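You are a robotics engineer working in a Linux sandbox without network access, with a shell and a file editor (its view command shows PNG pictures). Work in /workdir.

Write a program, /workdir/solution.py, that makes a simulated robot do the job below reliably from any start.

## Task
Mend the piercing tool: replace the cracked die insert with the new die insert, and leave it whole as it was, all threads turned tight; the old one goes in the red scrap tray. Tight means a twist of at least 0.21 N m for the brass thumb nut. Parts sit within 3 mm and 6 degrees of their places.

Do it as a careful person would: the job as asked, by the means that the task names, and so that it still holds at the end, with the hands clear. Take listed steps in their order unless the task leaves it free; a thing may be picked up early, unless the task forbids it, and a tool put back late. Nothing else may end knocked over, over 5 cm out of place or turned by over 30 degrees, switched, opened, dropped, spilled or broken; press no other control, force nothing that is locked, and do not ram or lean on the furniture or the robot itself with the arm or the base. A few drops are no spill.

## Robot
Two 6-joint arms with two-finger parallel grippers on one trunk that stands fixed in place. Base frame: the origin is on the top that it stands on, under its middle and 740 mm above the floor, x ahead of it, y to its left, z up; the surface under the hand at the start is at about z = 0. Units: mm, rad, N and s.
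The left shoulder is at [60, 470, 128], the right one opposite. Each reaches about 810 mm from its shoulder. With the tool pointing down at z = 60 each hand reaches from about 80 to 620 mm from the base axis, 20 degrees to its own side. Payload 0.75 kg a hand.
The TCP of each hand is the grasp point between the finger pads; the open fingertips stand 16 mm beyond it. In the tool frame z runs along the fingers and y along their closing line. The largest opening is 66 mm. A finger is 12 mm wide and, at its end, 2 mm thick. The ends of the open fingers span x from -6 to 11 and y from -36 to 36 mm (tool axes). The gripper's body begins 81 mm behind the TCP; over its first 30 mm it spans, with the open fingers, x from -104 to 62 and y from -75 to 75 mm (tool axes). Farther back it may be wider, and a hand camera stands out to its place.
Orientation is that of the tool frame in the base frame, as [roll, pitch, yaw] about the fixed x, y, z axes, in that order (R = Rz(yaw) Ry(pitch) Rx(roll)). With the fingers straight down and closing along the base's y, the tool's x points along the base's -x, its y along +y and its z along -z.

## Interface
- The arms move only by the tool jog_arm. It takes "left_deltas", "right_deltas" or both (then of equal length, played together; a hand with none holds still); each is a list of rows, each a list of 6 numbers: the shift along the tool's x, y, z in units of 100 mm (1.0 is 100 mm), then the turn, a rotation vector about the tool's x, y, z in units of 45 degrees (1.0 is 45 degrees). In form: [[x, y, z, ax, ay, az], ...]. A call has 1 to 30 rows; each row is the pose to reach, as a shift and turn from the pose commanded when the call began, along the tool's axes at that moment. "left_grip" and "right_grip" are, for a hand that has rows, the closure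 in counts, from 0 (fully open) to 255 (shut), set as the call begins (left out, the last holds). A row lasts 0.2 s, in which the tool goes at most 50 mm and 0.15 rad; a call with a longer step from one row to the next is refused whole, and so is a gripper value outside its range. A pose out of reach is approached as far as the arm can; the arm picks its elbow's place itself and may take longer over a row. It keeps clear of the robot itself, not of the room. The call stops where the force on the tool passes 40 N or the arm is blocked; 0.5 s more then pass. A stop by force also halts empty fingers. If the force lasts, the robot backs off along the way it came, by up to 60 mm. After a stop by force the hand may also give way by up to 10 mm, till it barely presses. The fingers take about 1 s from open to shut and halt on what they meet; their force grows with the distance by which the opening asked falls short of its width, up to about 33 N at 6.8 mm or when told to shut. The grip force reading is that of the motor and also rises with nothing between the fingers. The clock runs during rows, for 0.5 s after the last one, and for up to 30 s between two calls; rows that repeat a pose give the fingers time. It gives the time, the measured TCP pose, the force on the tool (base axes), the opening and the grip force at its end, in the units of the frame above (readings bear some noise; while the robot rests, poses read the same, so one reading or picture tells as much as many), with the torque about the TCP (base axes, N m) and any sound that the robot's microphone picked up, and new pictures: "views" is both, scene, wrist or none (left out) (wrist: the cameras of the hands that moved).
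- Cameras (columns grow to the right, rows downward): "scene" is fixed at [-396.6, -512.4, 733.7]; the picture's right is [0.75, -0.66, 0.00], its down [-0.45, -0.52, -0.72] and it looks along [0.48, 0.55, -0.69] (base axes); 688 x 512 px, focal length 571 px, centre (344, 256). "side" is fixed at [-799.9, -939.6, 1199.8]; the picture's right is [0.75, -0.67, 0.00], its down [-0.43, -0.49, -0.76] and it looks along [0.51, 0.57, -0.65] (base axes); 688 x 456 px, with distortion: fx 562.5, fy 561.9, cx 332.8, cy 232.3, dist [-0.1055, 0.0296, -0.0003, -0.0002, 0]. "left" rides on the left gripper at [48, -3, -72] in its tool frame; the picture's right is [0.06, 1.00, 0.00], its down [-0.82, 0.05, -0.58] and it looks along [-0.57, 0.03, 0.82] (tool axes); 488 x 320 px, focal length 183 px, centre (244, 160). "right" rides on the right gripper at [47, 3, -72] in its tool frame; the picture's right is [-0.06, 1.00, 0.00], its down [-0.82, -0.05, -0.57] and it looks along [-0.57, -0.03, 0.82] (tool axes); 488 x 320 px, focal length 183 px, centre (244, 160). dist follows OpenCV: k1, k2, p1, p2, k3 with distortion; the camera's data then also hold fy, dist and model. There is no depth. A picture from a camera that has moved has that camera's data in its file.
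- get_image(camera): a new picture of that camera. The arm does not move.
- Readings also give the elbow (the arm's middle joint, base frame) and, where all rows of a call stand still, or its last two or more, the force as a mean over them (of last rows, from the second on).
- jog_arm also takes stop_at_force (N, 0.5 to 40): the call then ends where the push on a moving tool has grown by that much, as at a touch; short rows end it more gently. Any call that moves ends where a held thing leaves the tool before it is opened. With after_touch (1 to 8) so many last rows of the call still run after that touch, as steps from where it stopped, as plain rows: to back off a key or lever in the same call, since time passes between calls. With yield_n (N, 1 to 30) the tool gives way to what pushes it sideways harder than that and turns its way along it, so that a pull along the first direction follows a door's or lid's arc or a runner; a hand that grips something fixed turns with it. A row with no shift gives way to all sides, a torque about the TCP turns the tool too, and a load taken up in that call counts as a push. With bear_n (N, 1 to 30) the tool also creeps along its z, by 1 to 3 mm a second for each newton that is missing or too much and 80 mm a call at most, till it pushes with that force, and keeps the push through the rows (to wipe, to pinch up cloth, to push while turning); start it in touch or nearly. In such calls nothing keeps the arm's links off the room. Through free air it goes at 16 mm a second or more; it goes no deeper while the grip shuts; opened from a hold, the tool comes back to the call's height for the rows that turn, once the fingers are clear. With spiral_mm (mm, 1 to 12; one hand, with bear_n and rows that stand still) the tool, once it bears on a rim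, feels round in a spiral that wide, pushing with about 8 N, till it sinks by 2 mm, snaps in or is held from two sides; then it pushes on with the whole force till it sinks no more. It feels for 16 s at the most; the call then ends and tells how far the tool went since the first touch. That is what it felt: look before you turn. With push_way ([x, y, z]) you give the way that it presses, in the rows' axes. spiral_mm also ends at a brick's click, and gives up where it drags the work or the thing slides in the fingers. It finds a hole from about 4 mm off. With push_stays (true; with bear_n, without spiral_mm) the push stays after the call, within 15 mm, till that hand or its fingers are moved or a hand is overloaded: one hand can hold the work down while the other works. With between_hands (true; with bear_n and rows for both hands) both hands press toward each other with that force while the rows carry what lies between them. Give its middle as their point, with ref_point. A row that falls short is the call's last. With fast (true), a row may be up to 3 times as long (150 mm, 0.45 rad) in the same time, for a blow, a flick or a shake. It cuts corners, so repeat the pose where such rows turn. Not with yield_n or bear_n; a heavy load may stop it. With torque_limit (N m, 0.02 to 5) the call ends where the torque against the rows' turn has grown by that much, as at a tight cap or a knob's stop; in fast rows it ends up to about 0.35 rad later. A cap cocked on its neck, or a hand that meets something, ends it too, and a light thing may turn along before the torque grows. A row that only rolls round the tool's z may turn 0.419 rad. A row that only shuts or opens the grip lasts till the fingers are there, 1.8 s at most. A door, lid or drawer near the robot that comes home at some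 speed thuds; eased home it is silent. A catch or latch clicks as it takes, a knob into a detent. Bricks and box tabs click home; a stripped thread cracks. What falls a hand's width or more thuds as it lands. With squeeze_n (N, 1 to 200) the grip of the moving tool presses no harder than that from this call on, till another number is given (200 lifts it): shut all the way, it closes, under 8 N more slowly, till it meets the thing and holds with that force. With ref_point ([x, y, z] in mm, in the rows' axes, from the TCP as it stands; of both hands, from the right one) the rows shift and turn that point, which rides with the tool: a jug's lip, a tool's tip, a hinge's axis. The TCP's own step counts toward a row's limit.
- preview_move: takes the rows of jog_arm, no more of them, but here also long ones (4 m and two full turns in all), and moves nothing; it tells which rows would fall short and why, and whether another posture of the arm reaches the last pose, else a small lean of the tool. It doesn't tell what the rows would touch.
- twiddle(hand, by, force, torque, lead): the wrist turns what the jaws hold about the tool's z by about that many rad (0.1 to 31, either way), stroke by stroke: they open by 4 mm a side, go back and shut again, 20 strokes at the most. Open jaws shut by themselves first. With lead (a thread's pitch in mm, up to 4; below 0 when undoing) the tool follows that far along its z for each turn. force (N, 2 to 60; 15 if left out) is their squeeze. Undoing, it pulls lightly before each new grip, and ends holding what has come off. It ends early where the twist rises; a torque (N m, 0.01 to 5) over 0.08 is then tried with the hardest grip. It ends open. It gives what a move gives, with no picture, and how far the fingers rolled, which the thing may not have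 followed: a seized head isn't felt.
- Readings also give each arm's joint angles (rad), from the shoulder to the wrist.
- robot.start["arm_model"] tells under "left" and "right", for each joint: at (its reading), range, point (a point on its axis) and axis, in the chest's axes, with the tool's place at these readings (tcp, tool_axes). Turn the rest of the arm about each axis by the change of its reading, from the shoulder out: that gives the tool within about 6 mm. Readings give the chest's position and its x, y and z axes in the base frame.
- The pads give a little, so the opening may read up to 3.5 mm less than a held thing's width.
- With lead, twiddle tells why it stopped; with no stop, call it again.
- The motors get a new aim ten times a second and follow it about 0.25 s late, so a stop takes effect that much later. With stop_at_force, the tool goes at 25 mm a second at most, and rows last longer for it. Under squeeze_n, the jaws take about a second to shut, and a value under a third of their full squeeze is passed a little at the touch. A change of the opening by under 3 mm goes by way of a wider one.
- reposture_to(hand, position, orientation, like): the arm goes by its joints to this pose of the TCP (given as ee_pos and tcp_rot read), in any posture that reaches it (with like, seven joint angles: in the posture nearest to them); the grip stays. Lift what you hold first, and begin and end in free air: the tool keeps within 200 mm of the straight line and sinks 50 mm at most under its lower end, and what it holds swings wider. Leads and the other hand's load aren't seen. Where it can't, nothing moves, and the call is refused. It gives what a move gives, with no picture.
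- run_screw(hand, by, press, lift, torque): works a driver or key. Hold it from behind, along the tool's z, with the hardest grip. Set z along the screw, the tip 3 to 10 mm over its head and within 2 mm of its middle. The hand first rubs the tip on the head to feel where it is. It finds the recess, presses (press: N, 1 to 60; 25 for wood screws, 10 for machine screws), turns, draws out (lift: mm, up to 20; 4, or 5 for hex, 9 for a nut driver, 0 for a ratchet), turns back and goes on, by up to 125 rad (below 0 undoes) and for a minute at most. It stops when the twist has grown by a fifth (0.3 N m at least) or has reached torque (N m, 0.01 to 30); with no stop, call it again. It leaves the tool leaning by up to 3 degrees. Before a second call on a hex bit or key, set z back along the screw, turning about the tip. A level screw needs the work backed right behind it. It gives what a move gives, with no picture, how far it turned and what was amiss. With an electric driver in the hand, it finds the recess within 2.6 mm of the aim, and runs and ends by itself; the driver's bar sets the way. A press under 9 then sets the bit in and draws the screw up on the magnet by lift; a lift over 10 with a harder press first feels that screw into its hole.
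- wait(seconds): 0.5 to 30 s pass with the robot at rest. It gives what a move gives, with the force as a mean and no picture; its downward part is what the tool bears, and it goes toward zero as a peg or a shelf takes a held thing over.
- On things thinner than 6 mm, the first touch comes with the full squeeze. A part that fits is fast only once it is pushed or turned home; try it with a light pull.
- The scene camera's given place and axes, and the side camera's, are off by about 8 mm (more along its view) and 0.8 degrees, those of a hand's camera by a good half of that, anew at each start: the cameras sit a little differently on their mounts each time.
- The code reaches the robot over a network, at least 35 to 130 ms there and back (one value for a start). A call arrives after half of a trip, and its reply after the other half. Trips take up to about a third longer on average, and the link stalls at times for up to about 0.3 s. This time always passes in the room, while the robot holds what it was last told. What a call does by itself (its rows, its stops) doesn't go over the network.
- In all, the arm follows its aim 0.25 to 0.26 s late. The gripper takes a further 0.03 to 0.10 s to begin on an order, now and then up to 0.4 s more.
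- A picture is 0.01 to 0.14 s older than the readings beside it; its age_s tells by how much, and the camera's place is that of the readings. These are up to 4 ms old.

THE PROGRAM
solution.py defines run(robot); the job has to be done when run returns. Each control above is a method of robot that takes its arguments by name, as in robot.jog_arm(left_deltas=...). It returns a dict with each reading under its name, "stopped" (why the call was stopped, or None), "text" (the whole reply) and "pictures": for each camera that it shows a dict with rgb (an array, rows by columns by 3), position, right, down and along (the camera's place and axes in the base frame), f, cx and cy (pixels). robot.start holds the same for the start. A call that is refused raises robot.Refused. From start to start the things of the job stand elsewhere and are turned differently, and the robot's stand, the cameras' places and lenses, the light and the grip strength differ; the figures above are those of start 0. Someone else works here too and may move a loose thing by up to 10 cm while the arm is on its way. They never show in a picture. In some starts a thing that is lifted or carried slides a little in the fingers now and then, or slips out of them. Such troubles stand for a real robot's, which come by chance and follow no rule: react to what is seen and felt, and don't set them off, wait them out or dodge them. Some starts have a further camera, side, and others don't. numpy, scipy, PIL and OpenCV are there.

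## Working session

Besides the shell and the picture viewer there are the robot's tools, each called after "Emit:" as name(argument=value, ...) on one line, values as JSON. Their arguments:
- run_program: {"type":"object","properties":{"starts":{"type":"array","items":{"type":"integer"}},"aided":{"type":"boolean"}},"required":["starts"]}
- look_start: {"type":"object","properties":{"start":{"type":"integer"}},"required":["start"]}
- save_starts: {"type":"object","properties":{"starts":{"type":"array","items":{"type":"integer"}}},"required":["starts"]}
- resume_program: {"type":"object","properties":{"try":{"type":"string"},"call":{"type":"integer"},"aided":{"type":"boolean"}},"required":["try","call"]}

Start 0 reads:
t: 0.0
left_ee_pos: [286.0, 48.8, 270.9]
left_tcp_rot: [3.129, -0.007, 3.14]
left_contact_force: [-0.7, 0.5, 0.0]
left_moment: [0.01, -0.03, -0.01]
left_opening: 66.0
left_finger_force: 0.0
left_joint angles: [1.079, 0.531, 0.0, 0.648, 0.0, 1.976, 1.075]
left_elbow: [155.9, 291.0, 355.9]
right_ee_pos: [306.3, -179.0, 267.6]
right_tcp_rot: [-3.135, -0.006, -3.141]
right_contact_force: [0.4, 0.7, 0.4]
right_moment: [-0.02, -0.02, -0.02]
right_opening: 66.0
right_finger_force: 0.1
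right_joint angles: [0.869, 0.091, 0.0, 1.325, 0.0, 1.733, 0.867]
right_elbow: [116.0, -404.0, 421.0]
chest position: [-0.0, -0.2, 128.1]
chest axes: [[1.0, -0.0004, 0.0], [0.0004, 1.0, 0.0], [0.0, 0.0, 1.0]]
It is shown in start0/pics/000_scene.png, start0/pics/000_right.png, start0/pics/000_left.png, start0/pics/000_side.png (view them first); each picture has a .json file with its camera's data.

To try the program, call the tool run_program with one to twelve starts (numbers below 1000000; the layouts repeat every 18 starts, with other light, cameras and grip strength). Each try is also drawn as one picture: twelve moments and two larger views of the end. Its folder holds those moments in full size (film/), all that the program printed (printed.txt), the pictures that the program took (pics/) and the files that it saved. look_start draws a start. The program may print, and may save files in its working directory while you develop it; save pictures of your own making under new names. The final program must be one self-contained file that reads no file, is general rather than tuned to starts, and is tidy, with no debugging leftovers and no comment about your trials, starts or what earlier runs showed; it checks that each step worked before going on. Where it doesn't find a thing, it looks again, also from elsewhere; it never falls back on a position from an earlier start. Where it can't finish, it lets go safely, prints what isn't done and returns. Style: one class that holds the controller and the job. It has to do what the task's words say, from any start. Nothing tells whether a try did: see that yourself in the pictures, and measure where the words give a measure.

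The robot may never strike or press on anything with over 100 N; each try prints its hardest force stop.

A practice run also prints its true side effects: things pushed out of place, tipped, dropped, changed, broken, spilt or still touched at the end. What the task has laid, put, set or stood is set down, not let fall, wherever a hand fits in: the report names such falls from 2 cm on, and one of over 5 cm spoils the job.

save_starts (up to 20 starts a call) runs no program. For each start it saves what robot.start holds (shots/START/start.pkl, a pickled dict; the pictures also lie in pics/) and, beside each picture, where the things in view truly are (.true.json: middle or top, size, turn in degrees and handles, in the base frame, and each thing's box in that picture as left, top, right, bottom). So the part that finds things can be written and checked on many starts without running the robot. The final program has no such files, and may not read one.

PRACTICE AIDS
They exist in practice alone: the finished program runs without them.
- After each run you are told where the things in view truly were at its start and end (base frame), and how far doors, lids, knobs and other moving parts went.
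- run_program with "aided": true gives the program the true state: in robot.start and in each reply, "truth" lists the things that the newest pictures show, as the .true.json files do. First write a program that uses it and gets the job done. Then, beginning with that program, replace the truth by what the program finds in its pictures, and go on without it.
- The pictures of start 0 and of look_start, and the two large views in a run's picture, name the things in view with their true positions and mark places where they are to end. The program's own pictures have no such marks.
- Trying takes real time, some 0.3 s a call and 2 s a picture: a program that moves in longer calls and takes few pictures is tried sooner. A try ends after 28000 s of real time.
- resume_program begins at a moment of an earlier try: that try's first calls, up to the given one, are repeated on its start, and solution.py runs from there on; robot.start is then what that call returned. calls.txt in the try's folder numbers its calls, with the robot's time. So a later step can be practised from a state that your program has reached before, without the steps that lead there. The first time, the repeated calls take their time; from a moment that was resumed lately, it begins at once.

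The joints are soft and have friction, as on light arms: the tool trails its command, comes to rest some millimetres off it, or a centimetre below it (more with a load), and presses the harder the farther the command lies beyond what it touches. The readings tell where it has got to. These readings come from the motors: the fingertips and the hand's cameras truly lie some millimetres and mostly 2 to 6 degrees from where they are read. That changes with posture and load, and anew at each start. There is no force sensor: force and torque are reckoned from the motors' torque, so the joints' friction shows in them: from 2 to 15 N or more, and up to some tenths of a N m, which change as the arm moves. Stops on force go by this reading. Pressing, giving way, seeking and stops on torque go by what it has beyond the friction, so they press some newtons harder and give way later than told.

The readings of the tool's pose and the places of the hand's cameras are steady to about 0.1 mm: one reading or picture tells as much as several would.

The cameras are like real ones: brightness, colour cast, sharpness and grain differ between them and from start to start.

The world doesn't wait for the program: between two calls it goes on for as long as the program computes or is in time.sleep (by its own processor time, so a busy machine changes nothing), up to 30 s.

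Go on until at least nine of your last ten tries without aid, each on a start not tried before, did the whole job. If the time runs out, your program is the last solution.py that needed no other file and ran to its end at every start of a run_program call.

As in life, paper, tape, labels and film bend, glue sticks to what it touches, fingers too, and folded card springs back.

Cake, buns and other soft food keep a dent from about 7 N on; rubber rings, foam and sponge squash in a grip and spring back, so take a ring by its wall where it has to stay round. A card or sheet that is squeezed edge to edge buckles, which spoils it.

```bash
cd /workdir; ls -laR . | head -50; for f in start0/pics/*.json; do echo $f; cat $f; echo; done; nproc; free -g; python3 -c "import cv2, scipy, numpy; print(cv2.__version__, scipy.__version__, numpy.__version__)"
```

```text
.:
total 16
drwxr-xr-x  4 agent agent 4096 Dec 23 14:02 .
drwxr-xr-x 22 root  root  4096 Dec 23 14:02 ..
drwxr-xr-x  2 agent agent 4096 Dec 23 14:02 pics
drwxr-xr-x  3 agent agent 4096 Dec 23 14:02 start0

./pics:
total 8
drwxr-xr-x 2 agent agent 4096 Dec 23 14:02 .
drwxr-xr-x 4 agent agent 4096 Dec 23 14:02 ..

./start0:
total 12
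drwxr-xr-x 3 agent agent 4096 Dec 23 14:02 .
drwxr-xr-x 4 agent agent 4096 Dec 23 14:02 ..
drwxr-xr-x 2 agent agent 4096 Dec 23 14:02 pics

./start0/pics:
total 1344
drwxr-xr-x 2 agent agent   4096 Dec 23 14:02 .
drwxr-xr-x 3 agent agent   4096 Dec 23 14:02 ..
-rw-r--r-- 1 agent agent    193 Jan  1  1970 000_left.json
-rw-r--r-- 1 agent agent 204890 Jan  1  1970 000_left.png
-rw-r--r-- 1 agent agent    198 Jan  1  1970 000_right.json
-rw-r--r-- 1 agent agent 217875 Jan  1  1970 000_right.png
-rw-r--r-- 1 agent agent    197 Jan  1  1970 000_scene.json
-rw-r--r-- 1 agent agent 557619 Jan  1  1970 000_scene.png
-rw-r--r-- 1 agent agent    277 Jan  1  1970 000_side.json
-rw-r--r-- 1 agent agent 357761 Jan  1  1970 000_side.png
start0/pics/000_left.json
{"position": [239.4, 45.3, 343.7], "right": [-0.0557, 0.9984, 0.011], "down": [0.8204, 0.0394, 0.5705], "along": [0.5691, 0.0408, -0.8213], "f": 182.9, "cx": 244.0, "cy": 160.0, "age_s": 0.026}
start0/pics/000_right.json
{"position": [260.4, -176.1, 339.4], "right": [0.0609, 0.9981, -0.0084], "down": [0.8196, -0.0451, 0.5711], "along": [0.5697, -0.0416, -0.8208], "f": 182.9, "cx": 244.0, "cy": 160.0, "age_s": 0.042}
start0/pics/000_scene.json
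{"position": [-396.6, -512.4, 733.7], "right": [0.7541, -0.6567, 0.0], "down": [-0.4533, -0.5205, -0.7236], "along": [0.4752, 0.5457, -0.6902], "f": 570.8, "cx": 344.0, "cy": 256.0, "age_s": 0.071}
start0/pics/000_side.json
{"position": [-799.9, -939.6, 1199.8], "right": [0.7454, -0.6666, 0.0], "down": [-0.4346, -0.486, -0.7583], "along": [0.5055, 0.5652, -0.6519], "f": 562.5, "cx": 332.8, "cy": 232.3, "fy": 561.9, "dist": [-0.1055, 0.0296, -0.0003, -0.0002, 0], "model": "radial", "age_s": 0.075}
2
               total        used        free      shared  buff/cache   available
Mem:               3           0           3           0           0           3
Swap:              0           0           0
4.12.0 1.16.1 2.3.5
```

View /workdir/start0/pics/000_scene.png

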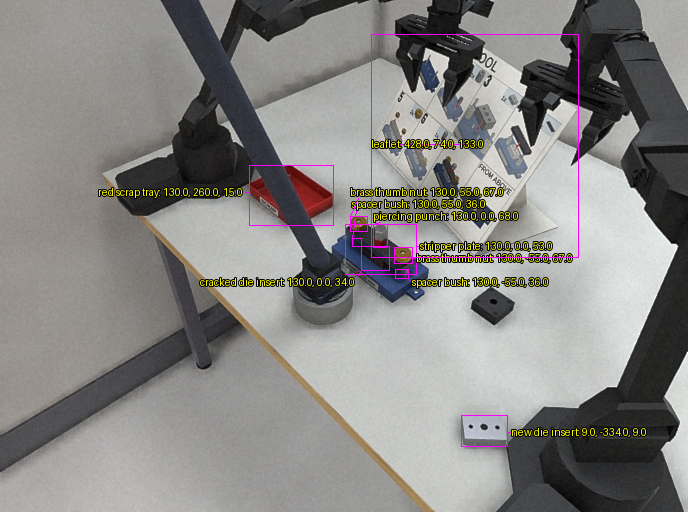

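View /workdir/start0/pics/000_right.png

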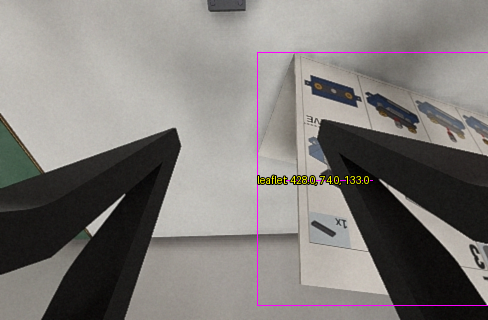

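View /workdir/start0/pics/000_left.png

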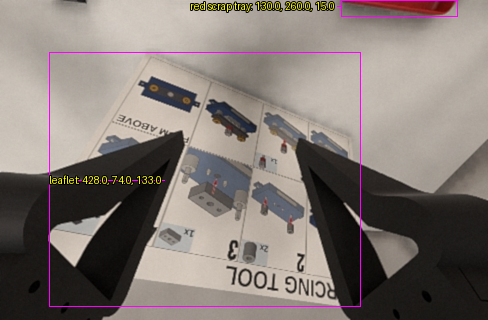

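View /workdir/start0/pics/000_side.png

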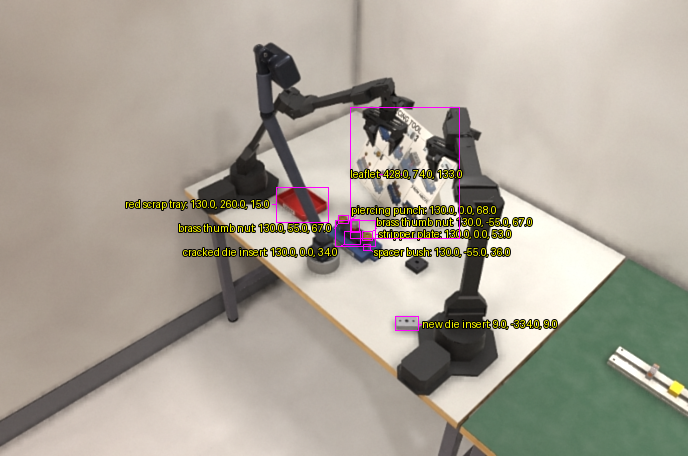

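Emit:
save_starts(starts=[0,1,2,3,4,5,6,7,8,9,10,11,12,13,14,15,16,17])

```text
shots/0: start.pkl, pics/000_scene.true.json, pics/000_right.true.json, pics/000_left.true.json, pics/000_side.true.json
shots/1: start.pkl, pics/000_scene.true.json, pics/000_right.true.json, pics/000_left.true.json, pics/000_side.true.json
shots/2: start.pkl, pics/000_scene.true.json, pics/000_right.true.json, pics/000_left.true.json, pics/000_side.true.json
shots/3: start.pkl, pics/000_scene.true.json, pics/000_right.true.json, pics/000_left.true.json, pics/000_side.true.json
shots/4: start.pkl, pics/000_scene.true.json, pics/000_right.true.json, pics/000_left.true.json, pics/000_side.true.json
shots/5: start.pkl, pics/000_scene.true.json, pics/000_right.true.json, pics/000_left.true.json, pics/000_side.true.json
shots/6: start.pkl, pics/000_scene.true.json, pics/000_right.true.json, pics/000_left.true.json, pics/000_side.true.json
shots/7: start.pkl, pics/000_scene.true.json, pics/000_right.true.json, pics/000_left.true.json, pics/000_side.true.json
shots/8: start.pkl, pics/000_scene.true.json, pics/000_right.true.json, pics/000_left.true.json, pics/000_side.true.json
shots/9: start.pkl, pics/000_scene.true.json, pics/000_right.true.json, pics/000_left.true.json, pics/000_side.true.json
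shots/10: start.pkl, pics/000_scene.true.json, pics/000_right.true.json, pics/000_left.true.json, pics/000_side.true.json
shots/11: start.pkl, pics/000_scene.true.json, pics/000_right.true.json, pics/000_left.true.json, pics/000_side.true.json
shots/12: start.pkl, pics/000_scene.true.json, pics/000_right.true.json, pics/000_left.true.json, pics/000_side.true.json
shots/13: start.pkl, pics/000_scene.true.json, pics/000_right.true.json, pics/000_left.true.json, pics/000_side.true.json
shots/14: start.pkl, pics/000_scene.true.json, pics/000_right.true.json, pics/000_left.true.json, pics/000_side.true.json
shots/15: start.pkl, pics/000_scene.true.json, pics/000_right.true.json, pics/000_left.true.json, pics/000_side.true.json
shots/16: start.pkl, pics/000_scene.true.json, pics/000_right.true.json, pics/000_left.true.json, pics/000_side.true.json
shots/17: start.pkl, pics/000_scene.true.json, pics/000_right.true.json, pics/000_left.true.json, pics/000_side.true.json
```

```bash
cd /workdir; ls -R shots | head -40; cat shots/0/pics/*scene.true.json
```

```text
shots:
0
1
10
11
12
13
14
15
16
17
2
3
4
5
6
7
8
9

shots/0:
pics
start.pkl

shots/0/pics:
000_left.json
000_left.png
000_left.true.json
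000_right.json
000_right.png
000_right.true.json
000_scene.json
000_scene.png
000_scene.true.json
000_side.json
000_side.png
000_side.true.json

shots/1:
pics
{"time_s": 0.0, "things": [{"name": "new die insert", "centre": [9.0, -334.0, 9.0], "size": [56.0, 36.0, 18.0], "yaw": -44.0, "tilt": 0, "foot_top_z": [0.0, 18.0], "box": [461, 415, 507, 446]}, {"name": "stripper plate", "centre": [130.0, 0.0, 53.0], "size": [140.0, 36.0, 12.0], "yaw": -90.0, "tilt": 0, "foot_top_z": [47.0, 59.0], "box": [345, 224, 416, 274]}, {"name": "piercing punch", "centre": [130.0, 0.0, 68.0], "size": [22.0, 25.0, 49.0], "yaw": -90.0, "tilt": 0, "foot_top_z": [44.0, 93.0], "box": [373, 224, 387, 247]}, {"name": "spacer bush", "centre": [130.0, 55.0, 36.0], "size": [22.0, 22.0, 22.0], "yaw": -90.0, "tilt": 0, "foot_top_z": [25.0, 47.0], "box": [352, 238, 361, 246]}, {"name": "spacer bush", "centre": [130.0, -55.0, 36.0], "size": [22.0, 22.0, 22.0], "yaw": -90.0, "tilt": 0, "foot_top_z": [25.0, 47.0], "box": [395, 269, 408, 278]}, {"name": "brass thumb nut", "centre": [130.0, 55.0, 67.0], "size": [30.0, 30.0, 16.0], "yaw": -90.0, "tilt": 0, "foot_top_z": [59.0, 75.0], "box": [350, 216, 367, 231]}, {"name": "brass thumb nut", "centre": [130.0, -55.0, 67.0], "size": [30.0, 30.0, 16.0], "yaw": -90.0, "tilt": 0, "foot_top_z": [59.0, 75.0], "box": [394, 247, 412, 263]}, {"name": "cracked die insert", "centre": [130.0, 0.0, 34.0], "size": [56.0, 36.0, 18.0], "yaw": -90.0, "tilt": 0, "foot_top_z": [25.0, 43.0], "box": [361, 246, 389, 270]}, {"name": "leaflet", "centre": [428.0, 74.0, 133.0], "size": [420.0, 193.0, 265.0], "yaw": -107.0, "tilt": 0, "foot_top_z": [0.0, 265.0], "box": [371, 34, 578, 257]}, {"name": "red scrap tray", "centre": [130.0, 260.0, 15.0], "size": [150.0, 110.0, 30.0], "yaw": -90.0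, "tilt": 0, "foot_top_z": [0.0, 30.0], "box": [249, 165, 333, 225]}]}
```

```bash
cd /workdir; cat > dump.py <<'E'
import json,glob,pickle
for s in range(18):
    th={}
    for f in sorted(glob.glob(f'shots/{s}/pics/*.true.json')):
        for t in json.load(open(f))['things']:
            th[(t['name'],tuple(t['centre']))]=t
    d=pickle.load(open(f'shots/{s}/start.pkl','rb'))
    print('START',s,list(d['pictures']),d['left_ee_pos'],d['right_ee_pos'],d['pictures']['scene']['position'],d['pictures']['scene']['f'], d.get('chest position'))
    for k,t in sorted(th.items()):
        print('   ',t['name'],t['centre'],t['size'],t['yaw'],t['foot_top_z'], {a:b for a,b in t.items() if a not in('name','centre','size','yaw','foot_top_z','box','tilt')})
E
python3 dump.py; python3 -c "
import pickle
d=pickle.load(open('shots/0/start.pkl','rb'))
for k,v in d.items():
    if k!='pictures': print(k,':',v)
print({k:v for k,v in d['pictures']['scene'].items() if k!='rgb'})
"
```

```text
START 0 ['scene', 'right', 'left', 'side'] [286.0, 48.8, 270.9] [306.3, -179.0, 267.6] [-396.6 -512.4  733.7] 570.8 [-0.0, -0.2, 128.1]
    brass thumb nut [130.0, -55.0, 67.0] [30.0, 30.0, 16.0] -90.0 [59.0, 75.0] {}
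    brass thumb nut [130.0, 55.0, 67.0] [30.0, 30.0, 16.0] -90.0 [59.0, 75.0] {}
    cracked die insert [130.0, 0.0, 34.0] [56.0, 36.0, 18.0] -90.0 [25.0, 43.0] {}
    leaflet [428.0, 74.0, 133.0] [420.0, 193.0, 265.0] -107.0 [0.0, 265.0] {}
    new die insert [9.0, -334.0, 9.0] [56.0, 36.0, 18.0] -44.0 [0.0, 18.0] {}
    piercing punch [130.0, 0.0, 68.0] [22.0, 25.0, 49.0] -90.0 [44.0, 93.0] {}
    red scrap tray [130.0, 260.0, 15.0] [150.0, 110.0, 30.0] -90.0 [0.0, 30.0] {}
    spacer bush [130.0, -55.0, 36.0] [22.0, 22.0, 22.0] -90.0 [25.0, 47.0] {}
    spacer bush [130.0, 55.0, 36.0] [22.0, 22.0, 22.0] -90.0 [25.0, 47.0] {}
    stripper plate [130.0, 0.0, 53.0] [140.0, 36.0, 12.0] -90.0 [47.0, 59.0] {}
stopped : None
text : t: 0.0
left_ee_pos: [286.0, 48.8, 270.9]
left_tcp_rot: [3.129, -0.007, 3.14]
left_contact_force: [-0.7, 0.5, 0.0]
left_moment: [0.01, -0.03, -0.01]
left_opening: 66.0
left_finger_force: 0.0
left_joint angles: [1.079, 0.531, 0.0, 0.648, 0.0, 1.976, 1.075]
left_elbow: [155.9, 291.0, 355.9]
right_ee_pos: [306.3, -179.0, 267.6]
right_tcp_rot: [-3.135, -0.006, -3.141]
right_contact_force: [0.4, 0.7, 0.4]
right_moment: [-0.02, -0.02, -0.02]
right_opening: 66.0
right_finger_force: 0.1
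right_joint angles: [0.869, 0.091, 0.0, 1.325, 0.0, 1.733, 0.867]
right_elbow: [116.0, -404.0, 421.0]
chest position: [-0.0, -0.2, 128.1]
chest axes: [[1.0, -0.0004, 0.0], [0.0004, 1.0, 0.0], [0.0, 0.0, 1.0]]
t : 0.0
left_ee_pos : [286.0, 48.8, 270.9]
left_tcp_rot : [3.129, -0.007, 3.14]
left_contact_force : [-0.7, 0.5, 0.0]
left_moment : [0.01, -0.03, -0.01]
left_opening : 66.0
left_finger_force : 0.0
left_joint angles : [1.079, 0.531, 0.0, 0.648, 0.0, 1.976, 1.075]
left_elbow : [155.9, 291.0, 355.9]
right_ee_pos : [306.3, -179.0, 267.6]
right_tcp_rot : [-3.135, -0.006, -3.141]
right_contact_force : [0.4, 0.7, 0.4]
right_moment : [-0.02, -0.02, -0.02]
right_opening : 66.0
right_finger_force : 0.1
right_joint angles : [0.869, 0.091, 0.0, 1.325, 0.0, 1.733, 0.867]
right_elbow : [116.0, -404.0, 421.0]
chest position : [-0.0, -0.2, 128.1]
chest axes : [[1.0, -0.0004, 0.0], [0.0004, 1.0, 0.0], [0.0, 0.0, 1.0]]
arm_model : {'left': {'at': [1.07826, 0.53145, 0.0, 0.64822, 0.0007, 1.97571, 1.07565], 'range': [[-3.05433, 3.05433], [-1.81514, 1.22173], [0.0, 0.0], [0.03491, 3.10669], [-3.05433, 3.05433], [-1.8326, 2.19911], [-3.05433, 3.05433]], 'point': [[60.0, 470.0, -48.0], [60.0, 470.0, 0.0], [60.0, 470.0, 0.0], [156.2, 290.8, 228.5], [243.6, 127.9, 304.7], [287.3, 46.4, 342.8], [286.5, 47.7, 238.1]], 'axis': [[0.0, 0.0, -1.0], [0.8812, 0.4728, 0.0], [0.0, 0.0, 0.0], [0.8812, 0.4728, 0.0], [-0.4371, 0.8146, -0.3812], [0.8813, 0.4726, -0.0006], [0.0071, -0.012, 0.9999]], 'slides': [False, False, False, False, False, False, False], 'tcp': [285.9, 48.8, 143.1], 'tool_axes': [[-1.0, 0.002, 0.0063], [0.0021, 0.9999, 0.012], [-0.0063, 0.012, -0.9999]]}, 'right': {'at': [0.86848, 0.09146, 0.0, 1.32558, 0.00052, 1.73364, 0.86708], 'range': [[-3.05433, 3.05433], [-1.81514, 1.22173], [0.0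, 0.0], [0.03491, 3.10669], [-3.05433, 3.05433], [-1.8326, 2.19911], [-3.05433, 3.05433]], 'point': [[60.0, -470.0, -48.0], [60.0, -470.0, 0.0], [60.0, -470.0, 0.0], [116.0, -403.8, 293.3], [243.7, -252.9, 324.0], [307.5, -177.5, 339.3], [306.9, -178.2, 234.5]], 'axis': [[0.0, 0.0, 1.0], [-0.7634, 0.6459, 0.0], [0.0, 0.0, 0.0], [-0.7634, 0.6459, 0.0], [0.6383, 0.7544, 0.1531], [-0.7634, 0.6459, 0.0004], [-0.0063, -0.0067, -1.0]], 'slides': [False, False, False, False, False, False, False], 'tcp': [306.3, -178.8, 139.5], 'tool_axes': [[-1.0, -0.0007, 0.0055], [-0.0007, 1.0, -0.0067], [-0.0055, -0.0067, -1.0]]}}
{'position': array([-396.6, -512.4,  733.7]), 'right': array([ 0.7541, -0.6567,  0.    ]), 'down': array([-0.4533, -0.5205, -0.7236]), 'along': array([ 0.4752,  0.5457, -0.6902]), 'f': 570.8, 'cx': 344.0, 'cy': 256.0, 'age_s': 0.071}Traceback (most recent call last):
  File "/workdir/dump.py", line 6, in <module>
    th[(t['name'],tuple(t['centre']))]=t
                        ~^^^^^^^^^^
KeyError: 'centre'
```

```bash
cd /workdir; mkdir -p v; python3 -c "
import cv2,numpy as np
for n,r in enumerate([range(0,6),range(6,12),range(12,18)]):
    ims=[cv2.resize(cv2.imread(f'shots/{s}/pics/000_scene.png'),(688,512)) for s in r]
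    cv2.imwrite(f'v/sc{n}.png',np.vstack([np.hstack(ims[:3]),np.hstack(ims[3:])]))
"
```

```text
(no output)
```

View /workdir/v/sc0.png

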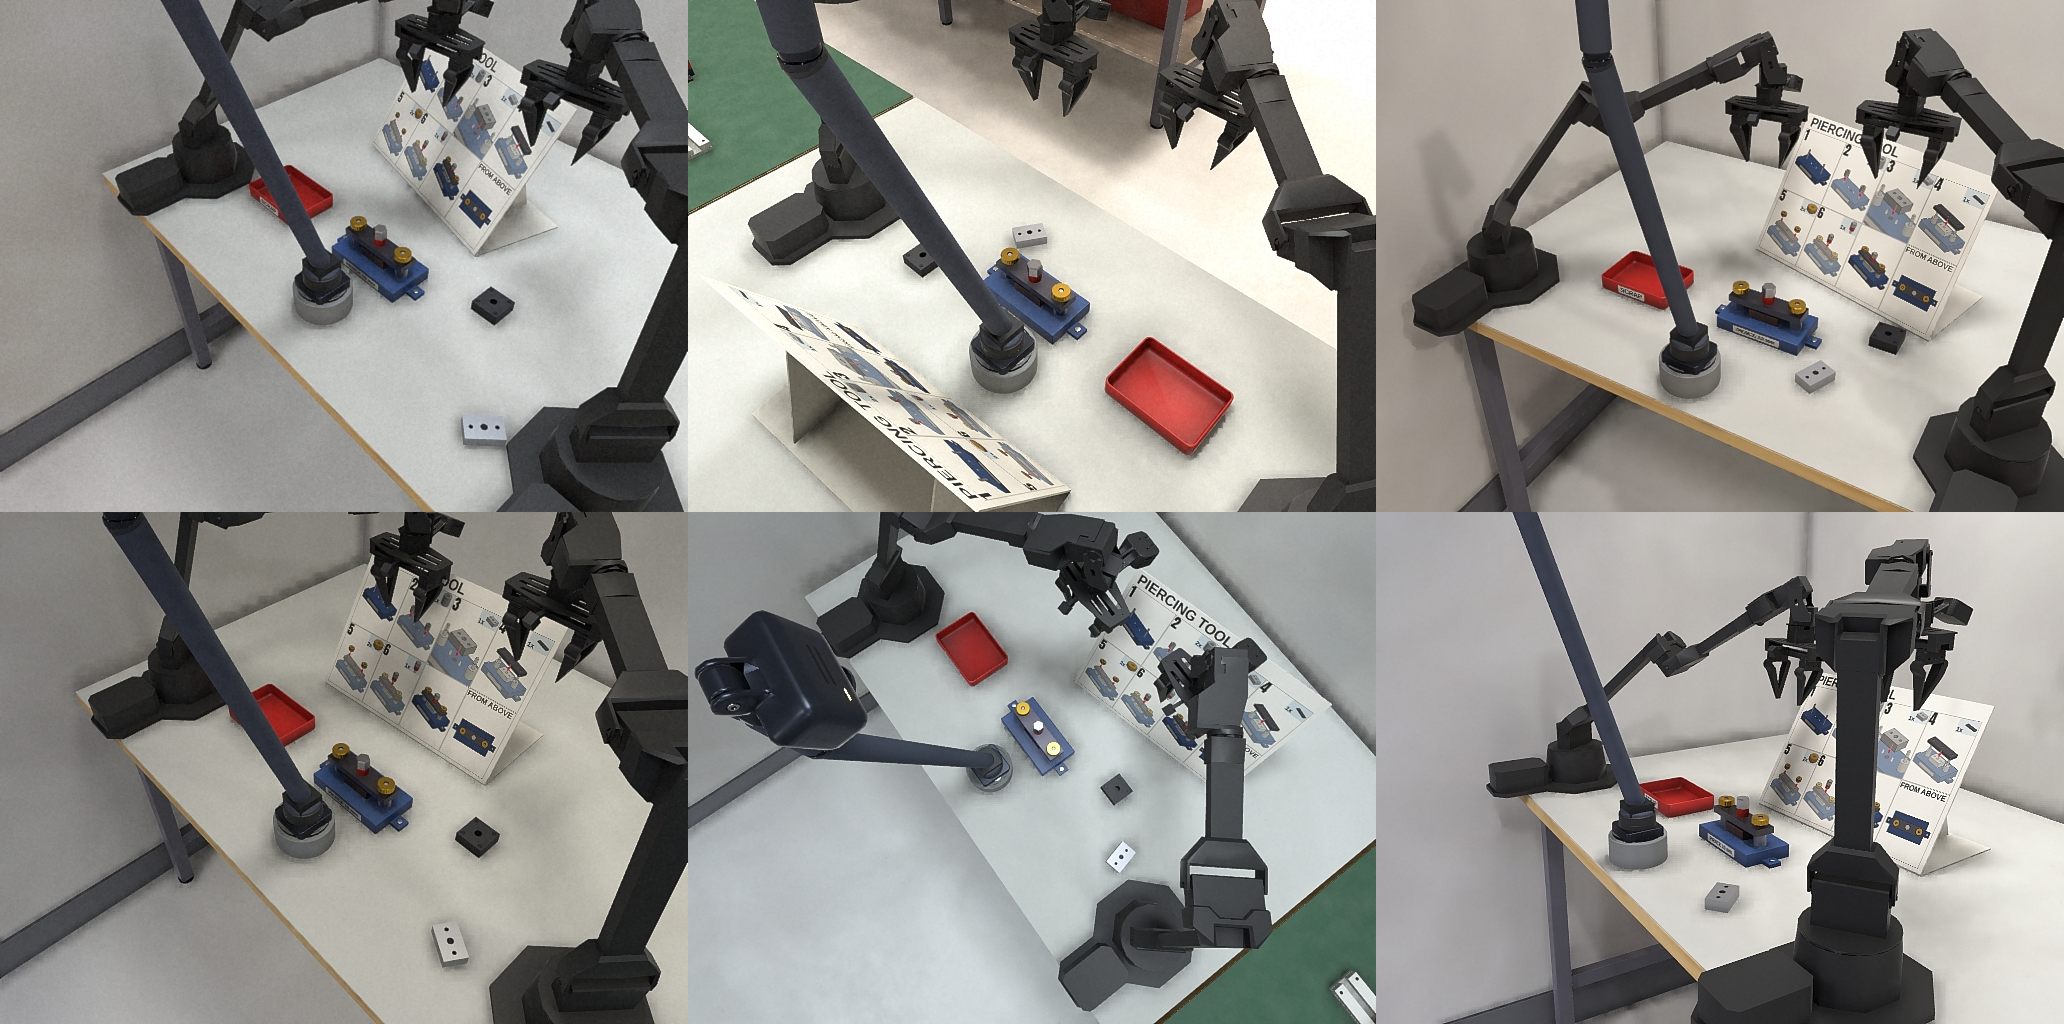

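```bash
cd /workdir; cat > dump.py <<'E'
import json,glob,pickle
for s in range(18):
    th={}
    for f in sorted(glob.glob(f'shots/{s}/pics/*.true.json')):
        for t in json.load(open(f))['things']:
            if 'centre' not in t: 
                if s<3: print('  ??',t)
                continue
            th[(t['name'],tuple(t['centre']))]=t
    d=pickle.load(open(f'shots/{s}/start.pkl','rb'))
    print('START',s,len(d['pictures']),d['left_ee_pos'],d['right_ee_pos'],d['pictures']['scene']['position'],d['pictures']['scene']['f'], d['pictures']['left']['f'],d['pictures']['left']['rgb'].shape, d['arm_model']['left']['point'][1],d['arm_model']['right']['point'][1],d['chest position'])
    print('    '+'; '.join(f"{t['name'].replace(' die insert','').replace('brass thumb ','').replace('red scrap ','')} {[int(x) for x in t['centre']]} {[int(x) for x in t['size']]} {int(t['yaw'])}" for k,t in sorted(th.items()) if t['name'] not in ('spacer bush',)))
E
python3 dump.py
```

```text
START 0 4 [286.0, 48.8, 270.9] [306.3, -179.0, 267.6] [-396.6 -512.4  733.7] 570.8 182.9 (320, 488, 3) [60.0, 470.0, 0.0] [60.0, -470.0, 0.0] [-0.0, -0.2, 128.1]
    nut [130, -55, 67] [30, 30, 16] -90; nut [130, 55, 67] [30, 30, 16] -90; cracked [130, 0, 34] [56, 36, 18] -90; leaflet [428, 74, 133] [420, 193, 265] -107; new [9, -334, 9] [56, 36, 18] -44; piercing punch [130, 0, 68] [22, 25, 49] -90; tray [130, 260, 15] [150, 110, 30] -90; stripper plate [130, 0, 53] [140, 36, 12] -90
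  ?? {'name': 'scrap tray', 'top': [120.0, -210.0, 4.0], 'size': [144.0, 104.0], 'yaw': 90.0}
  ?? {'name': 'scrap tray', 'top': [120.0, -210.0, 4.0], 'size': [144.0, 104.0], 'yaw': 90.0}
  ?? {'name': 'scrap tray', 'top': [120.0, -210.0, 4.0], 'size': [144.0, 104.0], 'yaw': 90.0}
  ?? {'name': 'scrap tray', 'top': [120.0, -210.0, 4.0], 'size': [144.0, 104.0], 'yaw': 90.0}
START 1 4 [301.6, 186.2, 244.3] [349.0, -61.0, 241.3] [-319.3 -361.9  768.9] 598.0 182.9 (320, 488, 3) [60.0, 470.0, 0.0] [60.0, -470.0, 0.0] [0.0, -0.1, 128.1]
    nut [120, -5, 67] [30, 30, 16] 90; nut [120, 105, 67] [30, 30, 16] 90; cracked [120, 50, 34] [56, 36, 18] 90; new [217, 155, 9] [56, 36, 18] -34; piercing punch [120, 50, 68] [22, 25, 49] 90; tray [120, -210, 15] [150, 110, 30] 90; stripper plate [120, 50, 53] [140, 36, 12] 90
  ?? {'name': 'scrap tray', 'top': [180.0, 210.0, 4.0], 'size': [144.0, 104.0], 'yaw': -90.0}
  ?? {'name': 'scrap tray', 'top': [180.0, 210.0, 4.0], 'size': [144.0, 104.0], 'yaw': -90.0}
  ?? {'name': 'scrap tray', 'top': [180.0, 210.0, 4.0], 'size': [144.0, 104.0], 'yaw': -90.0}
  ?? {'name': 'scrap tray', 'top': [180.0, 210.0, 4.0], 'size': [144.0, 104.0], 'yaw': -90.0}
START 2 4 [351.8, 49.0, 243.8] [277.6, -220.6, 309.5] [-725.9 -471.9  800.3] 703.4 182.9 (320, 488, 3) [60.0, 470.0, 0.0] [60.0, -470.0, 0.0] [0.1, 0.1, 127.8]
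    nut [180, -105, 67] [30, 30, 16] -90; nut [180, 5, 67] [30, 30, 16] -90; cracked [180, -50, 34] [56, 36, 18] -90; leaflet [436, -137, 133] [420, 193, 265] -106; new [96, -181, 9] [56, 36, 18] 156; piercing punch [180, -50, 68] [22, 25, 49] -90; tray [180, 210, 15] [150, 110, 30] -90; stripper plate [180, -50, 53] [140, 36, 12] -90
START 3 4 [334.9, 117.4, 242.6] [313.1, -166.7, 286.6] [-359.7 -481.6  771.7] 581.6 182.9 (320, 488, 3) [60.0, 470.0, 0.0] [60.0, -470.0, 0.0] [-0.3, 0.2, 128.0]
    nut [130, -55, 67] [30, 30, 16] -90; nut [130, 55, 67] [30, 30, 16] -90; cracked [130, 0, 34] [56, 36, 18] -90; leaflet [394, 80, 133] [420, 193, 265] -88; new [23, -293, 9] [56, 36, 18] 58; piercing punch [130, 0, 68] [22, 25, 49] -90; tray [130, 260, 15] [150, 110, 30] -90; stripper plate [130, 0, 53] [140, 36, 12] -90
START 4 4 [280.0, 76.4, 270.5] [315.1, -161.4, 243.0] [ -61.6 -231.4 1030. ] 466.6 182.9 (320, 488, 3) [60.0, 470.0, 0.0] [60.0, -470.0, 0.0] [-0.1, -0.1, 128.1]
    nut [130, -55, 67] [30, 30, 16] -90; nut [130, 55, 67] [30, 30, 16] -90; cracked [130, 0, 34] [56, 36, 18] -90; leaflet [424, -119, 133] [420, 193, 265] -76; new [116, -321, 9] [56, 36, 18] -167; piercing punch [130, 0, 68] [22, 25, 49] -90; tray [130, 260, 15] [150, 110, 30] -90; stripper plate [130, 0, 53] [140, 36, 12] -90
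START 5 4 [351.9, 45.2, 242.3] [302.2, -289.3, 302.4] [ -447.7 -1025.8   500.5] 703.4 182.9 (320, 488, 3) [60.0, 470.0, 0.0] [60.0, -470.0, 0.0] [-0.1, -0.2, 127.9]
    nut [180, -105, 67] [30, 30, 16] -90; nut [180, 5, 67] [30, 30, 16] -90; cracked [180, -50, 34] [56, 36, 18] -90; leaflet [440, -84, 133] [420, 193, 265] -85; new [40, -213, 9] [56, 36, 18] -140; piercing punch [180, -50, 68] [22, 25, 49] -90; tray [180, 210, 15] [150, 110, 30] -90; stripper plate [180, -50, 53] [140, 36, 12] -90
START 6 4 [331.8, 124.3, 242.9] [335.4, -113.7, 243.2] [ -49.4 -201.7 1004.7] 445.1 182.9 (320, 488, 3) [60.0, 470.0, 0.0] [60.0, -470.0, 0.0] [0.1, -0.1, 128.1]
    nut [130, -55, 67] [30, 30, 16] -90; nut [130, 55, 67] [30, 30, 16] -90; cracked [130, 0, 34] [56, 36, 18] -90; leaflet [417, 0, 133] [420, 193, 265] -77; new [27, -194, 9] [56, 36, 18] -52; piercing punch [130, 0, 68] [22, 25, 49] -90; tray [130, 260, 15] [150, 110, 30] -90; stripper plate [130, 0, 53] [140, 36, 12] -90
START 7 4 [341.7, 95.2, 242.2] [322.2, -147.5, 243.7] [-358.6 -414.4  738.9] 607.2 182.9 (320, 488, 3) [60.0, 470.0, 0.0] [60.0, -470.0, 0.0] [-0.1, -0.0, 127.9]
    nut [130, -55, 67] [30, 30, 16] -90; nut [130, 55, 67] [30, 30, 16] -90; cracked [130, 0, 34] [56, 36, 18] -90; leaflet [374, 66, 133] [420, 193, 265] -107; new [54, -264, 9] [56, 36, 18] -65; piercing punch [130, 0, 68] [22, 25, 49] -90; tray [130, 260, 15] [150, 110, 30] -90; stripper plate [130, 0, 53] [140, 36, 12] -90
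START 8 4 [276.2, 89.1, 289.2] [334.2, -118.0, 242.8] [-131.   -73.4  990.4] 635.3 182.9 (320, 488, 3) [60.0, 470.0, 0.0] [60.0, -470.0, 0.0] [0.1, 0.1, 127.9]
    nut [130, -55, 67] [30, 30, 16] -90; nut [130, 55, 67] [30, 30, 16] -90; cracked [130, 0, 34] [56, 36, 18] -90; leaflet [390, -100, 133] [420, 193, 265] -72; new [128, -231, 9] [56, 36, 18] 68; piercing punch [130, 0, 68] [22, 25, 49] -90; tray [130, 260, 15] [150, 110, 30] -90; stripper plate [130, 0, 53] [140, 36, 12] -90
START 9 4 [345.7, 79.3, 241.6] [316.0, -160.3, 283.3] [-600.7  445.5  375.1] 703.4 182.9 (320, 488, 3) [60.0, 470.0, 0.0] [60.0, -470.0, 0.0] [-0.1, -0.0, 128.1]
    nut [180, -105, 67] [30, 30, 16] -90; nut [180, 5, 67] [30, 30, 16] -90; cracked [180, -50, 34] [56, 36, 18] -90; leaflet [426, -94, 133] [420, 193, 265] -74; new [82, -107, 9] [56, 36, 18] 96; piercing punch [180, -50, 68] [22, 25, 49] -90; tray [180, 210, 15] [150, 110, 30] -90; stripper plate [180, -50, 53] [140, 36, 12] -90
START 10 4 [279.9, 76.5, 277.4] [323.6, -144.7, 243.5] [-509.2 -414.4  939.8] 703.4 182.9 (320, 488, 3) [60.0, 470.0, 0.0] [60.0, -470.0, 0.0] [0.1, 0.0, 127.8]
    nut [180, -105, 67] [30, 30, 16] -90; nut [180, 5, 67] [30, 30, 16] -90; cracked [180, -50, 34] [56, 36, 18] -90; leaflet [491, -27, 133] [420, 193, 265] -106; new [292, -82, 9] [56, 36, 18] 16; piercing punch [180, -50, 68] [22, 25, 49] -90; tray [180, 210, 15] [150, 110, 30] -90; stripper plate [180, -50, 53] [140, 36, 12] -90
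START 11 4 [327.0, 137.2, 242.6] [312.7, -167.1, 281.7] [-295.9 -587.8  608. ] 668.9 182.9 (320, 488, 3) [60.0, 470.0, 0.0] [60.0, -470.0, 0.0] [0.1, 0.0, 128.1]
    nut [180, -55, 67] [30, 30, 16] -90; nut [180, 55, 67] [30, 30, 16] -90; cracked [180, 0, 34] [56, 36, 18] -90; leaflet [399, 28, 133] [420, 193, 265] -101; new [216, -300, 9] [56, 36, 18] 139; piercing punch [180, 0, 68] [22, 25, 49] -90; tray [180, 260, 15] [150, 110, 30] -90; stripper plate [180, 0, 53] [140, 36, 12] -90
START 12 4 [335.1, 115.8, 243.2] [335.2, -114.0, 242.3] [-399.3 -565.8  489. ] 639.2 182.9 (320, 488, 3) [60.0, 470.0, 0.0] [60.0, -470.0, 0.0] [-0.0, -0.1, 128.1]
    nut [130, -55, 67] [30, 30, 16] -90; nut [130, 55, 67] [30, 30, 16] -90; cracked [130, 0, 34] [56, 36, 18] -90; leaflet [360, -47, 133] [420, 193, 265] -98; new [-1, -207, 9] [56, 36, 18] -2; piercing punch [130, 0, 68] [22, 25, 49] -90; tray [130, 260, 15] [150, 110, 30] -90; stripper plate [130, 0, 53] [140, 36, 12] -90
START 13 4 [289.6, 22.3, 241.8] [414.5, -316.4, 243.8] [-163.6 -633.5  698.7] 664.3 182.9 (320, 488, 3) [60.0, 470.0, 0.0] [60.0, -470.0, 0.0] [0.0, -0.1, 128.0]
    nut [180, -105, 67] [30, 30, 16] -90; nut [180, 5, 67] [30, 30, 16] -90; cracked [180, -50, 34] [56, 36, 18] -90; leaflet [433, 7, 133] [420, 193, 265] -87; new [109, -228, 9] [56, 36, 18] 47; piercing punch [180, -50, 68] [22, 25, 49] -90; tray [180, 210, 15] [150, 110, 30] -90; stripper plate [180, -50, 53] [140, 36, 12] -90
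START 14 4 [327.3, 136.6, 242.9] [327.8, -133.7, 243.3] [-542.3  412.4  689.9] 703.4 182.9 (320, 488, 3) [60.0, 470.0, 0.0] [60.0, -470.0, 0.0] [-0.1, -0.0, 128.0]
    nut [180, -55, 67] [30, 30, 16] -90; nut [180, 55, 67] [30, 30, 16] -90; cracked [180, 0, 34] [56, 36, 18] -90; leaflet [428, -112, 133] [420, 193, 265] -77; new [41, -150, 9] [56, 36, 18] -122; piercing punch [180, 0, 68] [22, 25, 49] -90; tray [180, 260, 15] [150, 110, 30] -90; stripper plate [180, 0, 53] [140, 36, 12] -90
START 15 4 [359.1, 300.5, 266.3] [286.9, -44.6, 270.6] [ 410.9  362.9 1314.4] 703.4 182.9 (320, 488, 3) [60.0, 470.0, 0.0] [60.0, -470.0, 0.0] [0.0, 0.3, 128.1]
    nut [120, -5, 67] [30, 30, 16] 90; nut [120, 105, 67] [30, 30, 16] 90; cracked [120, 50, 34] [56, 36, 18] 90; new [261, 173, 9] [56, 36, 18] 104; piercing punch [120, 50, 68] [22, 25, 49] 90; tray [120, -210, 15] [150, 110, 30] 90; stripper plate [120, 50, 53] [140, 36, 12] 90
START 16 4 [338.3, 105.2, 242.6] [323.2, -146.8, 263.7] [1094.9  723.3  797.8] 703.4 182.9 (320, 488, 3) [60.0, 470.0, 0.0] [60.0, -470.0, 0.0] [0.1, 0.1, 128.0]
    nut [370, -55, 67] [30, 30, 16] 90; nut [370, 55, 67] [30, 30, 16] 90; cracked [370, 0, 34] [56, 36, 18] 90; leaflet [184, -66, 133] [420, 193, 265] 92; new [426, 193, 9] [56, 36, 18] -88; piercing punch [370, 0, 68] [22, 25, 49] 90; tray [370, -260, 15] [150, 110, 30] 90; stripper plate [370, 0, 53] [140, 36, 12] 90
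START 17 4 [340.7, 96.4, 242.8] [291.3, -201.8, 282.4] [-110.1 -146.4 1018.4] 524.9 182.9 (320, 488, 3) [60.0, 470.0, 0.0] [60.0, -470.0, 0.0] [0.0, -0.1, 128.1]
    nut [180, -105, 67] [30, 30, 16] -90; nut [180, 5, 67] [30, 30, 16] -90; cracked [180, -50, 34] [56, 36, 18] -90; leaflet [454, -92, 133] [420, 193, 265] -80; new [50, -152, 9] [56, 36, 18] -175; piercing punch [180, -50, 68] [22, 25, 49] -90; tray [180, 210, 15] [150, 110, 30] -90; stripper plate [180, -50, 53] [140, 36, 12] -90
```

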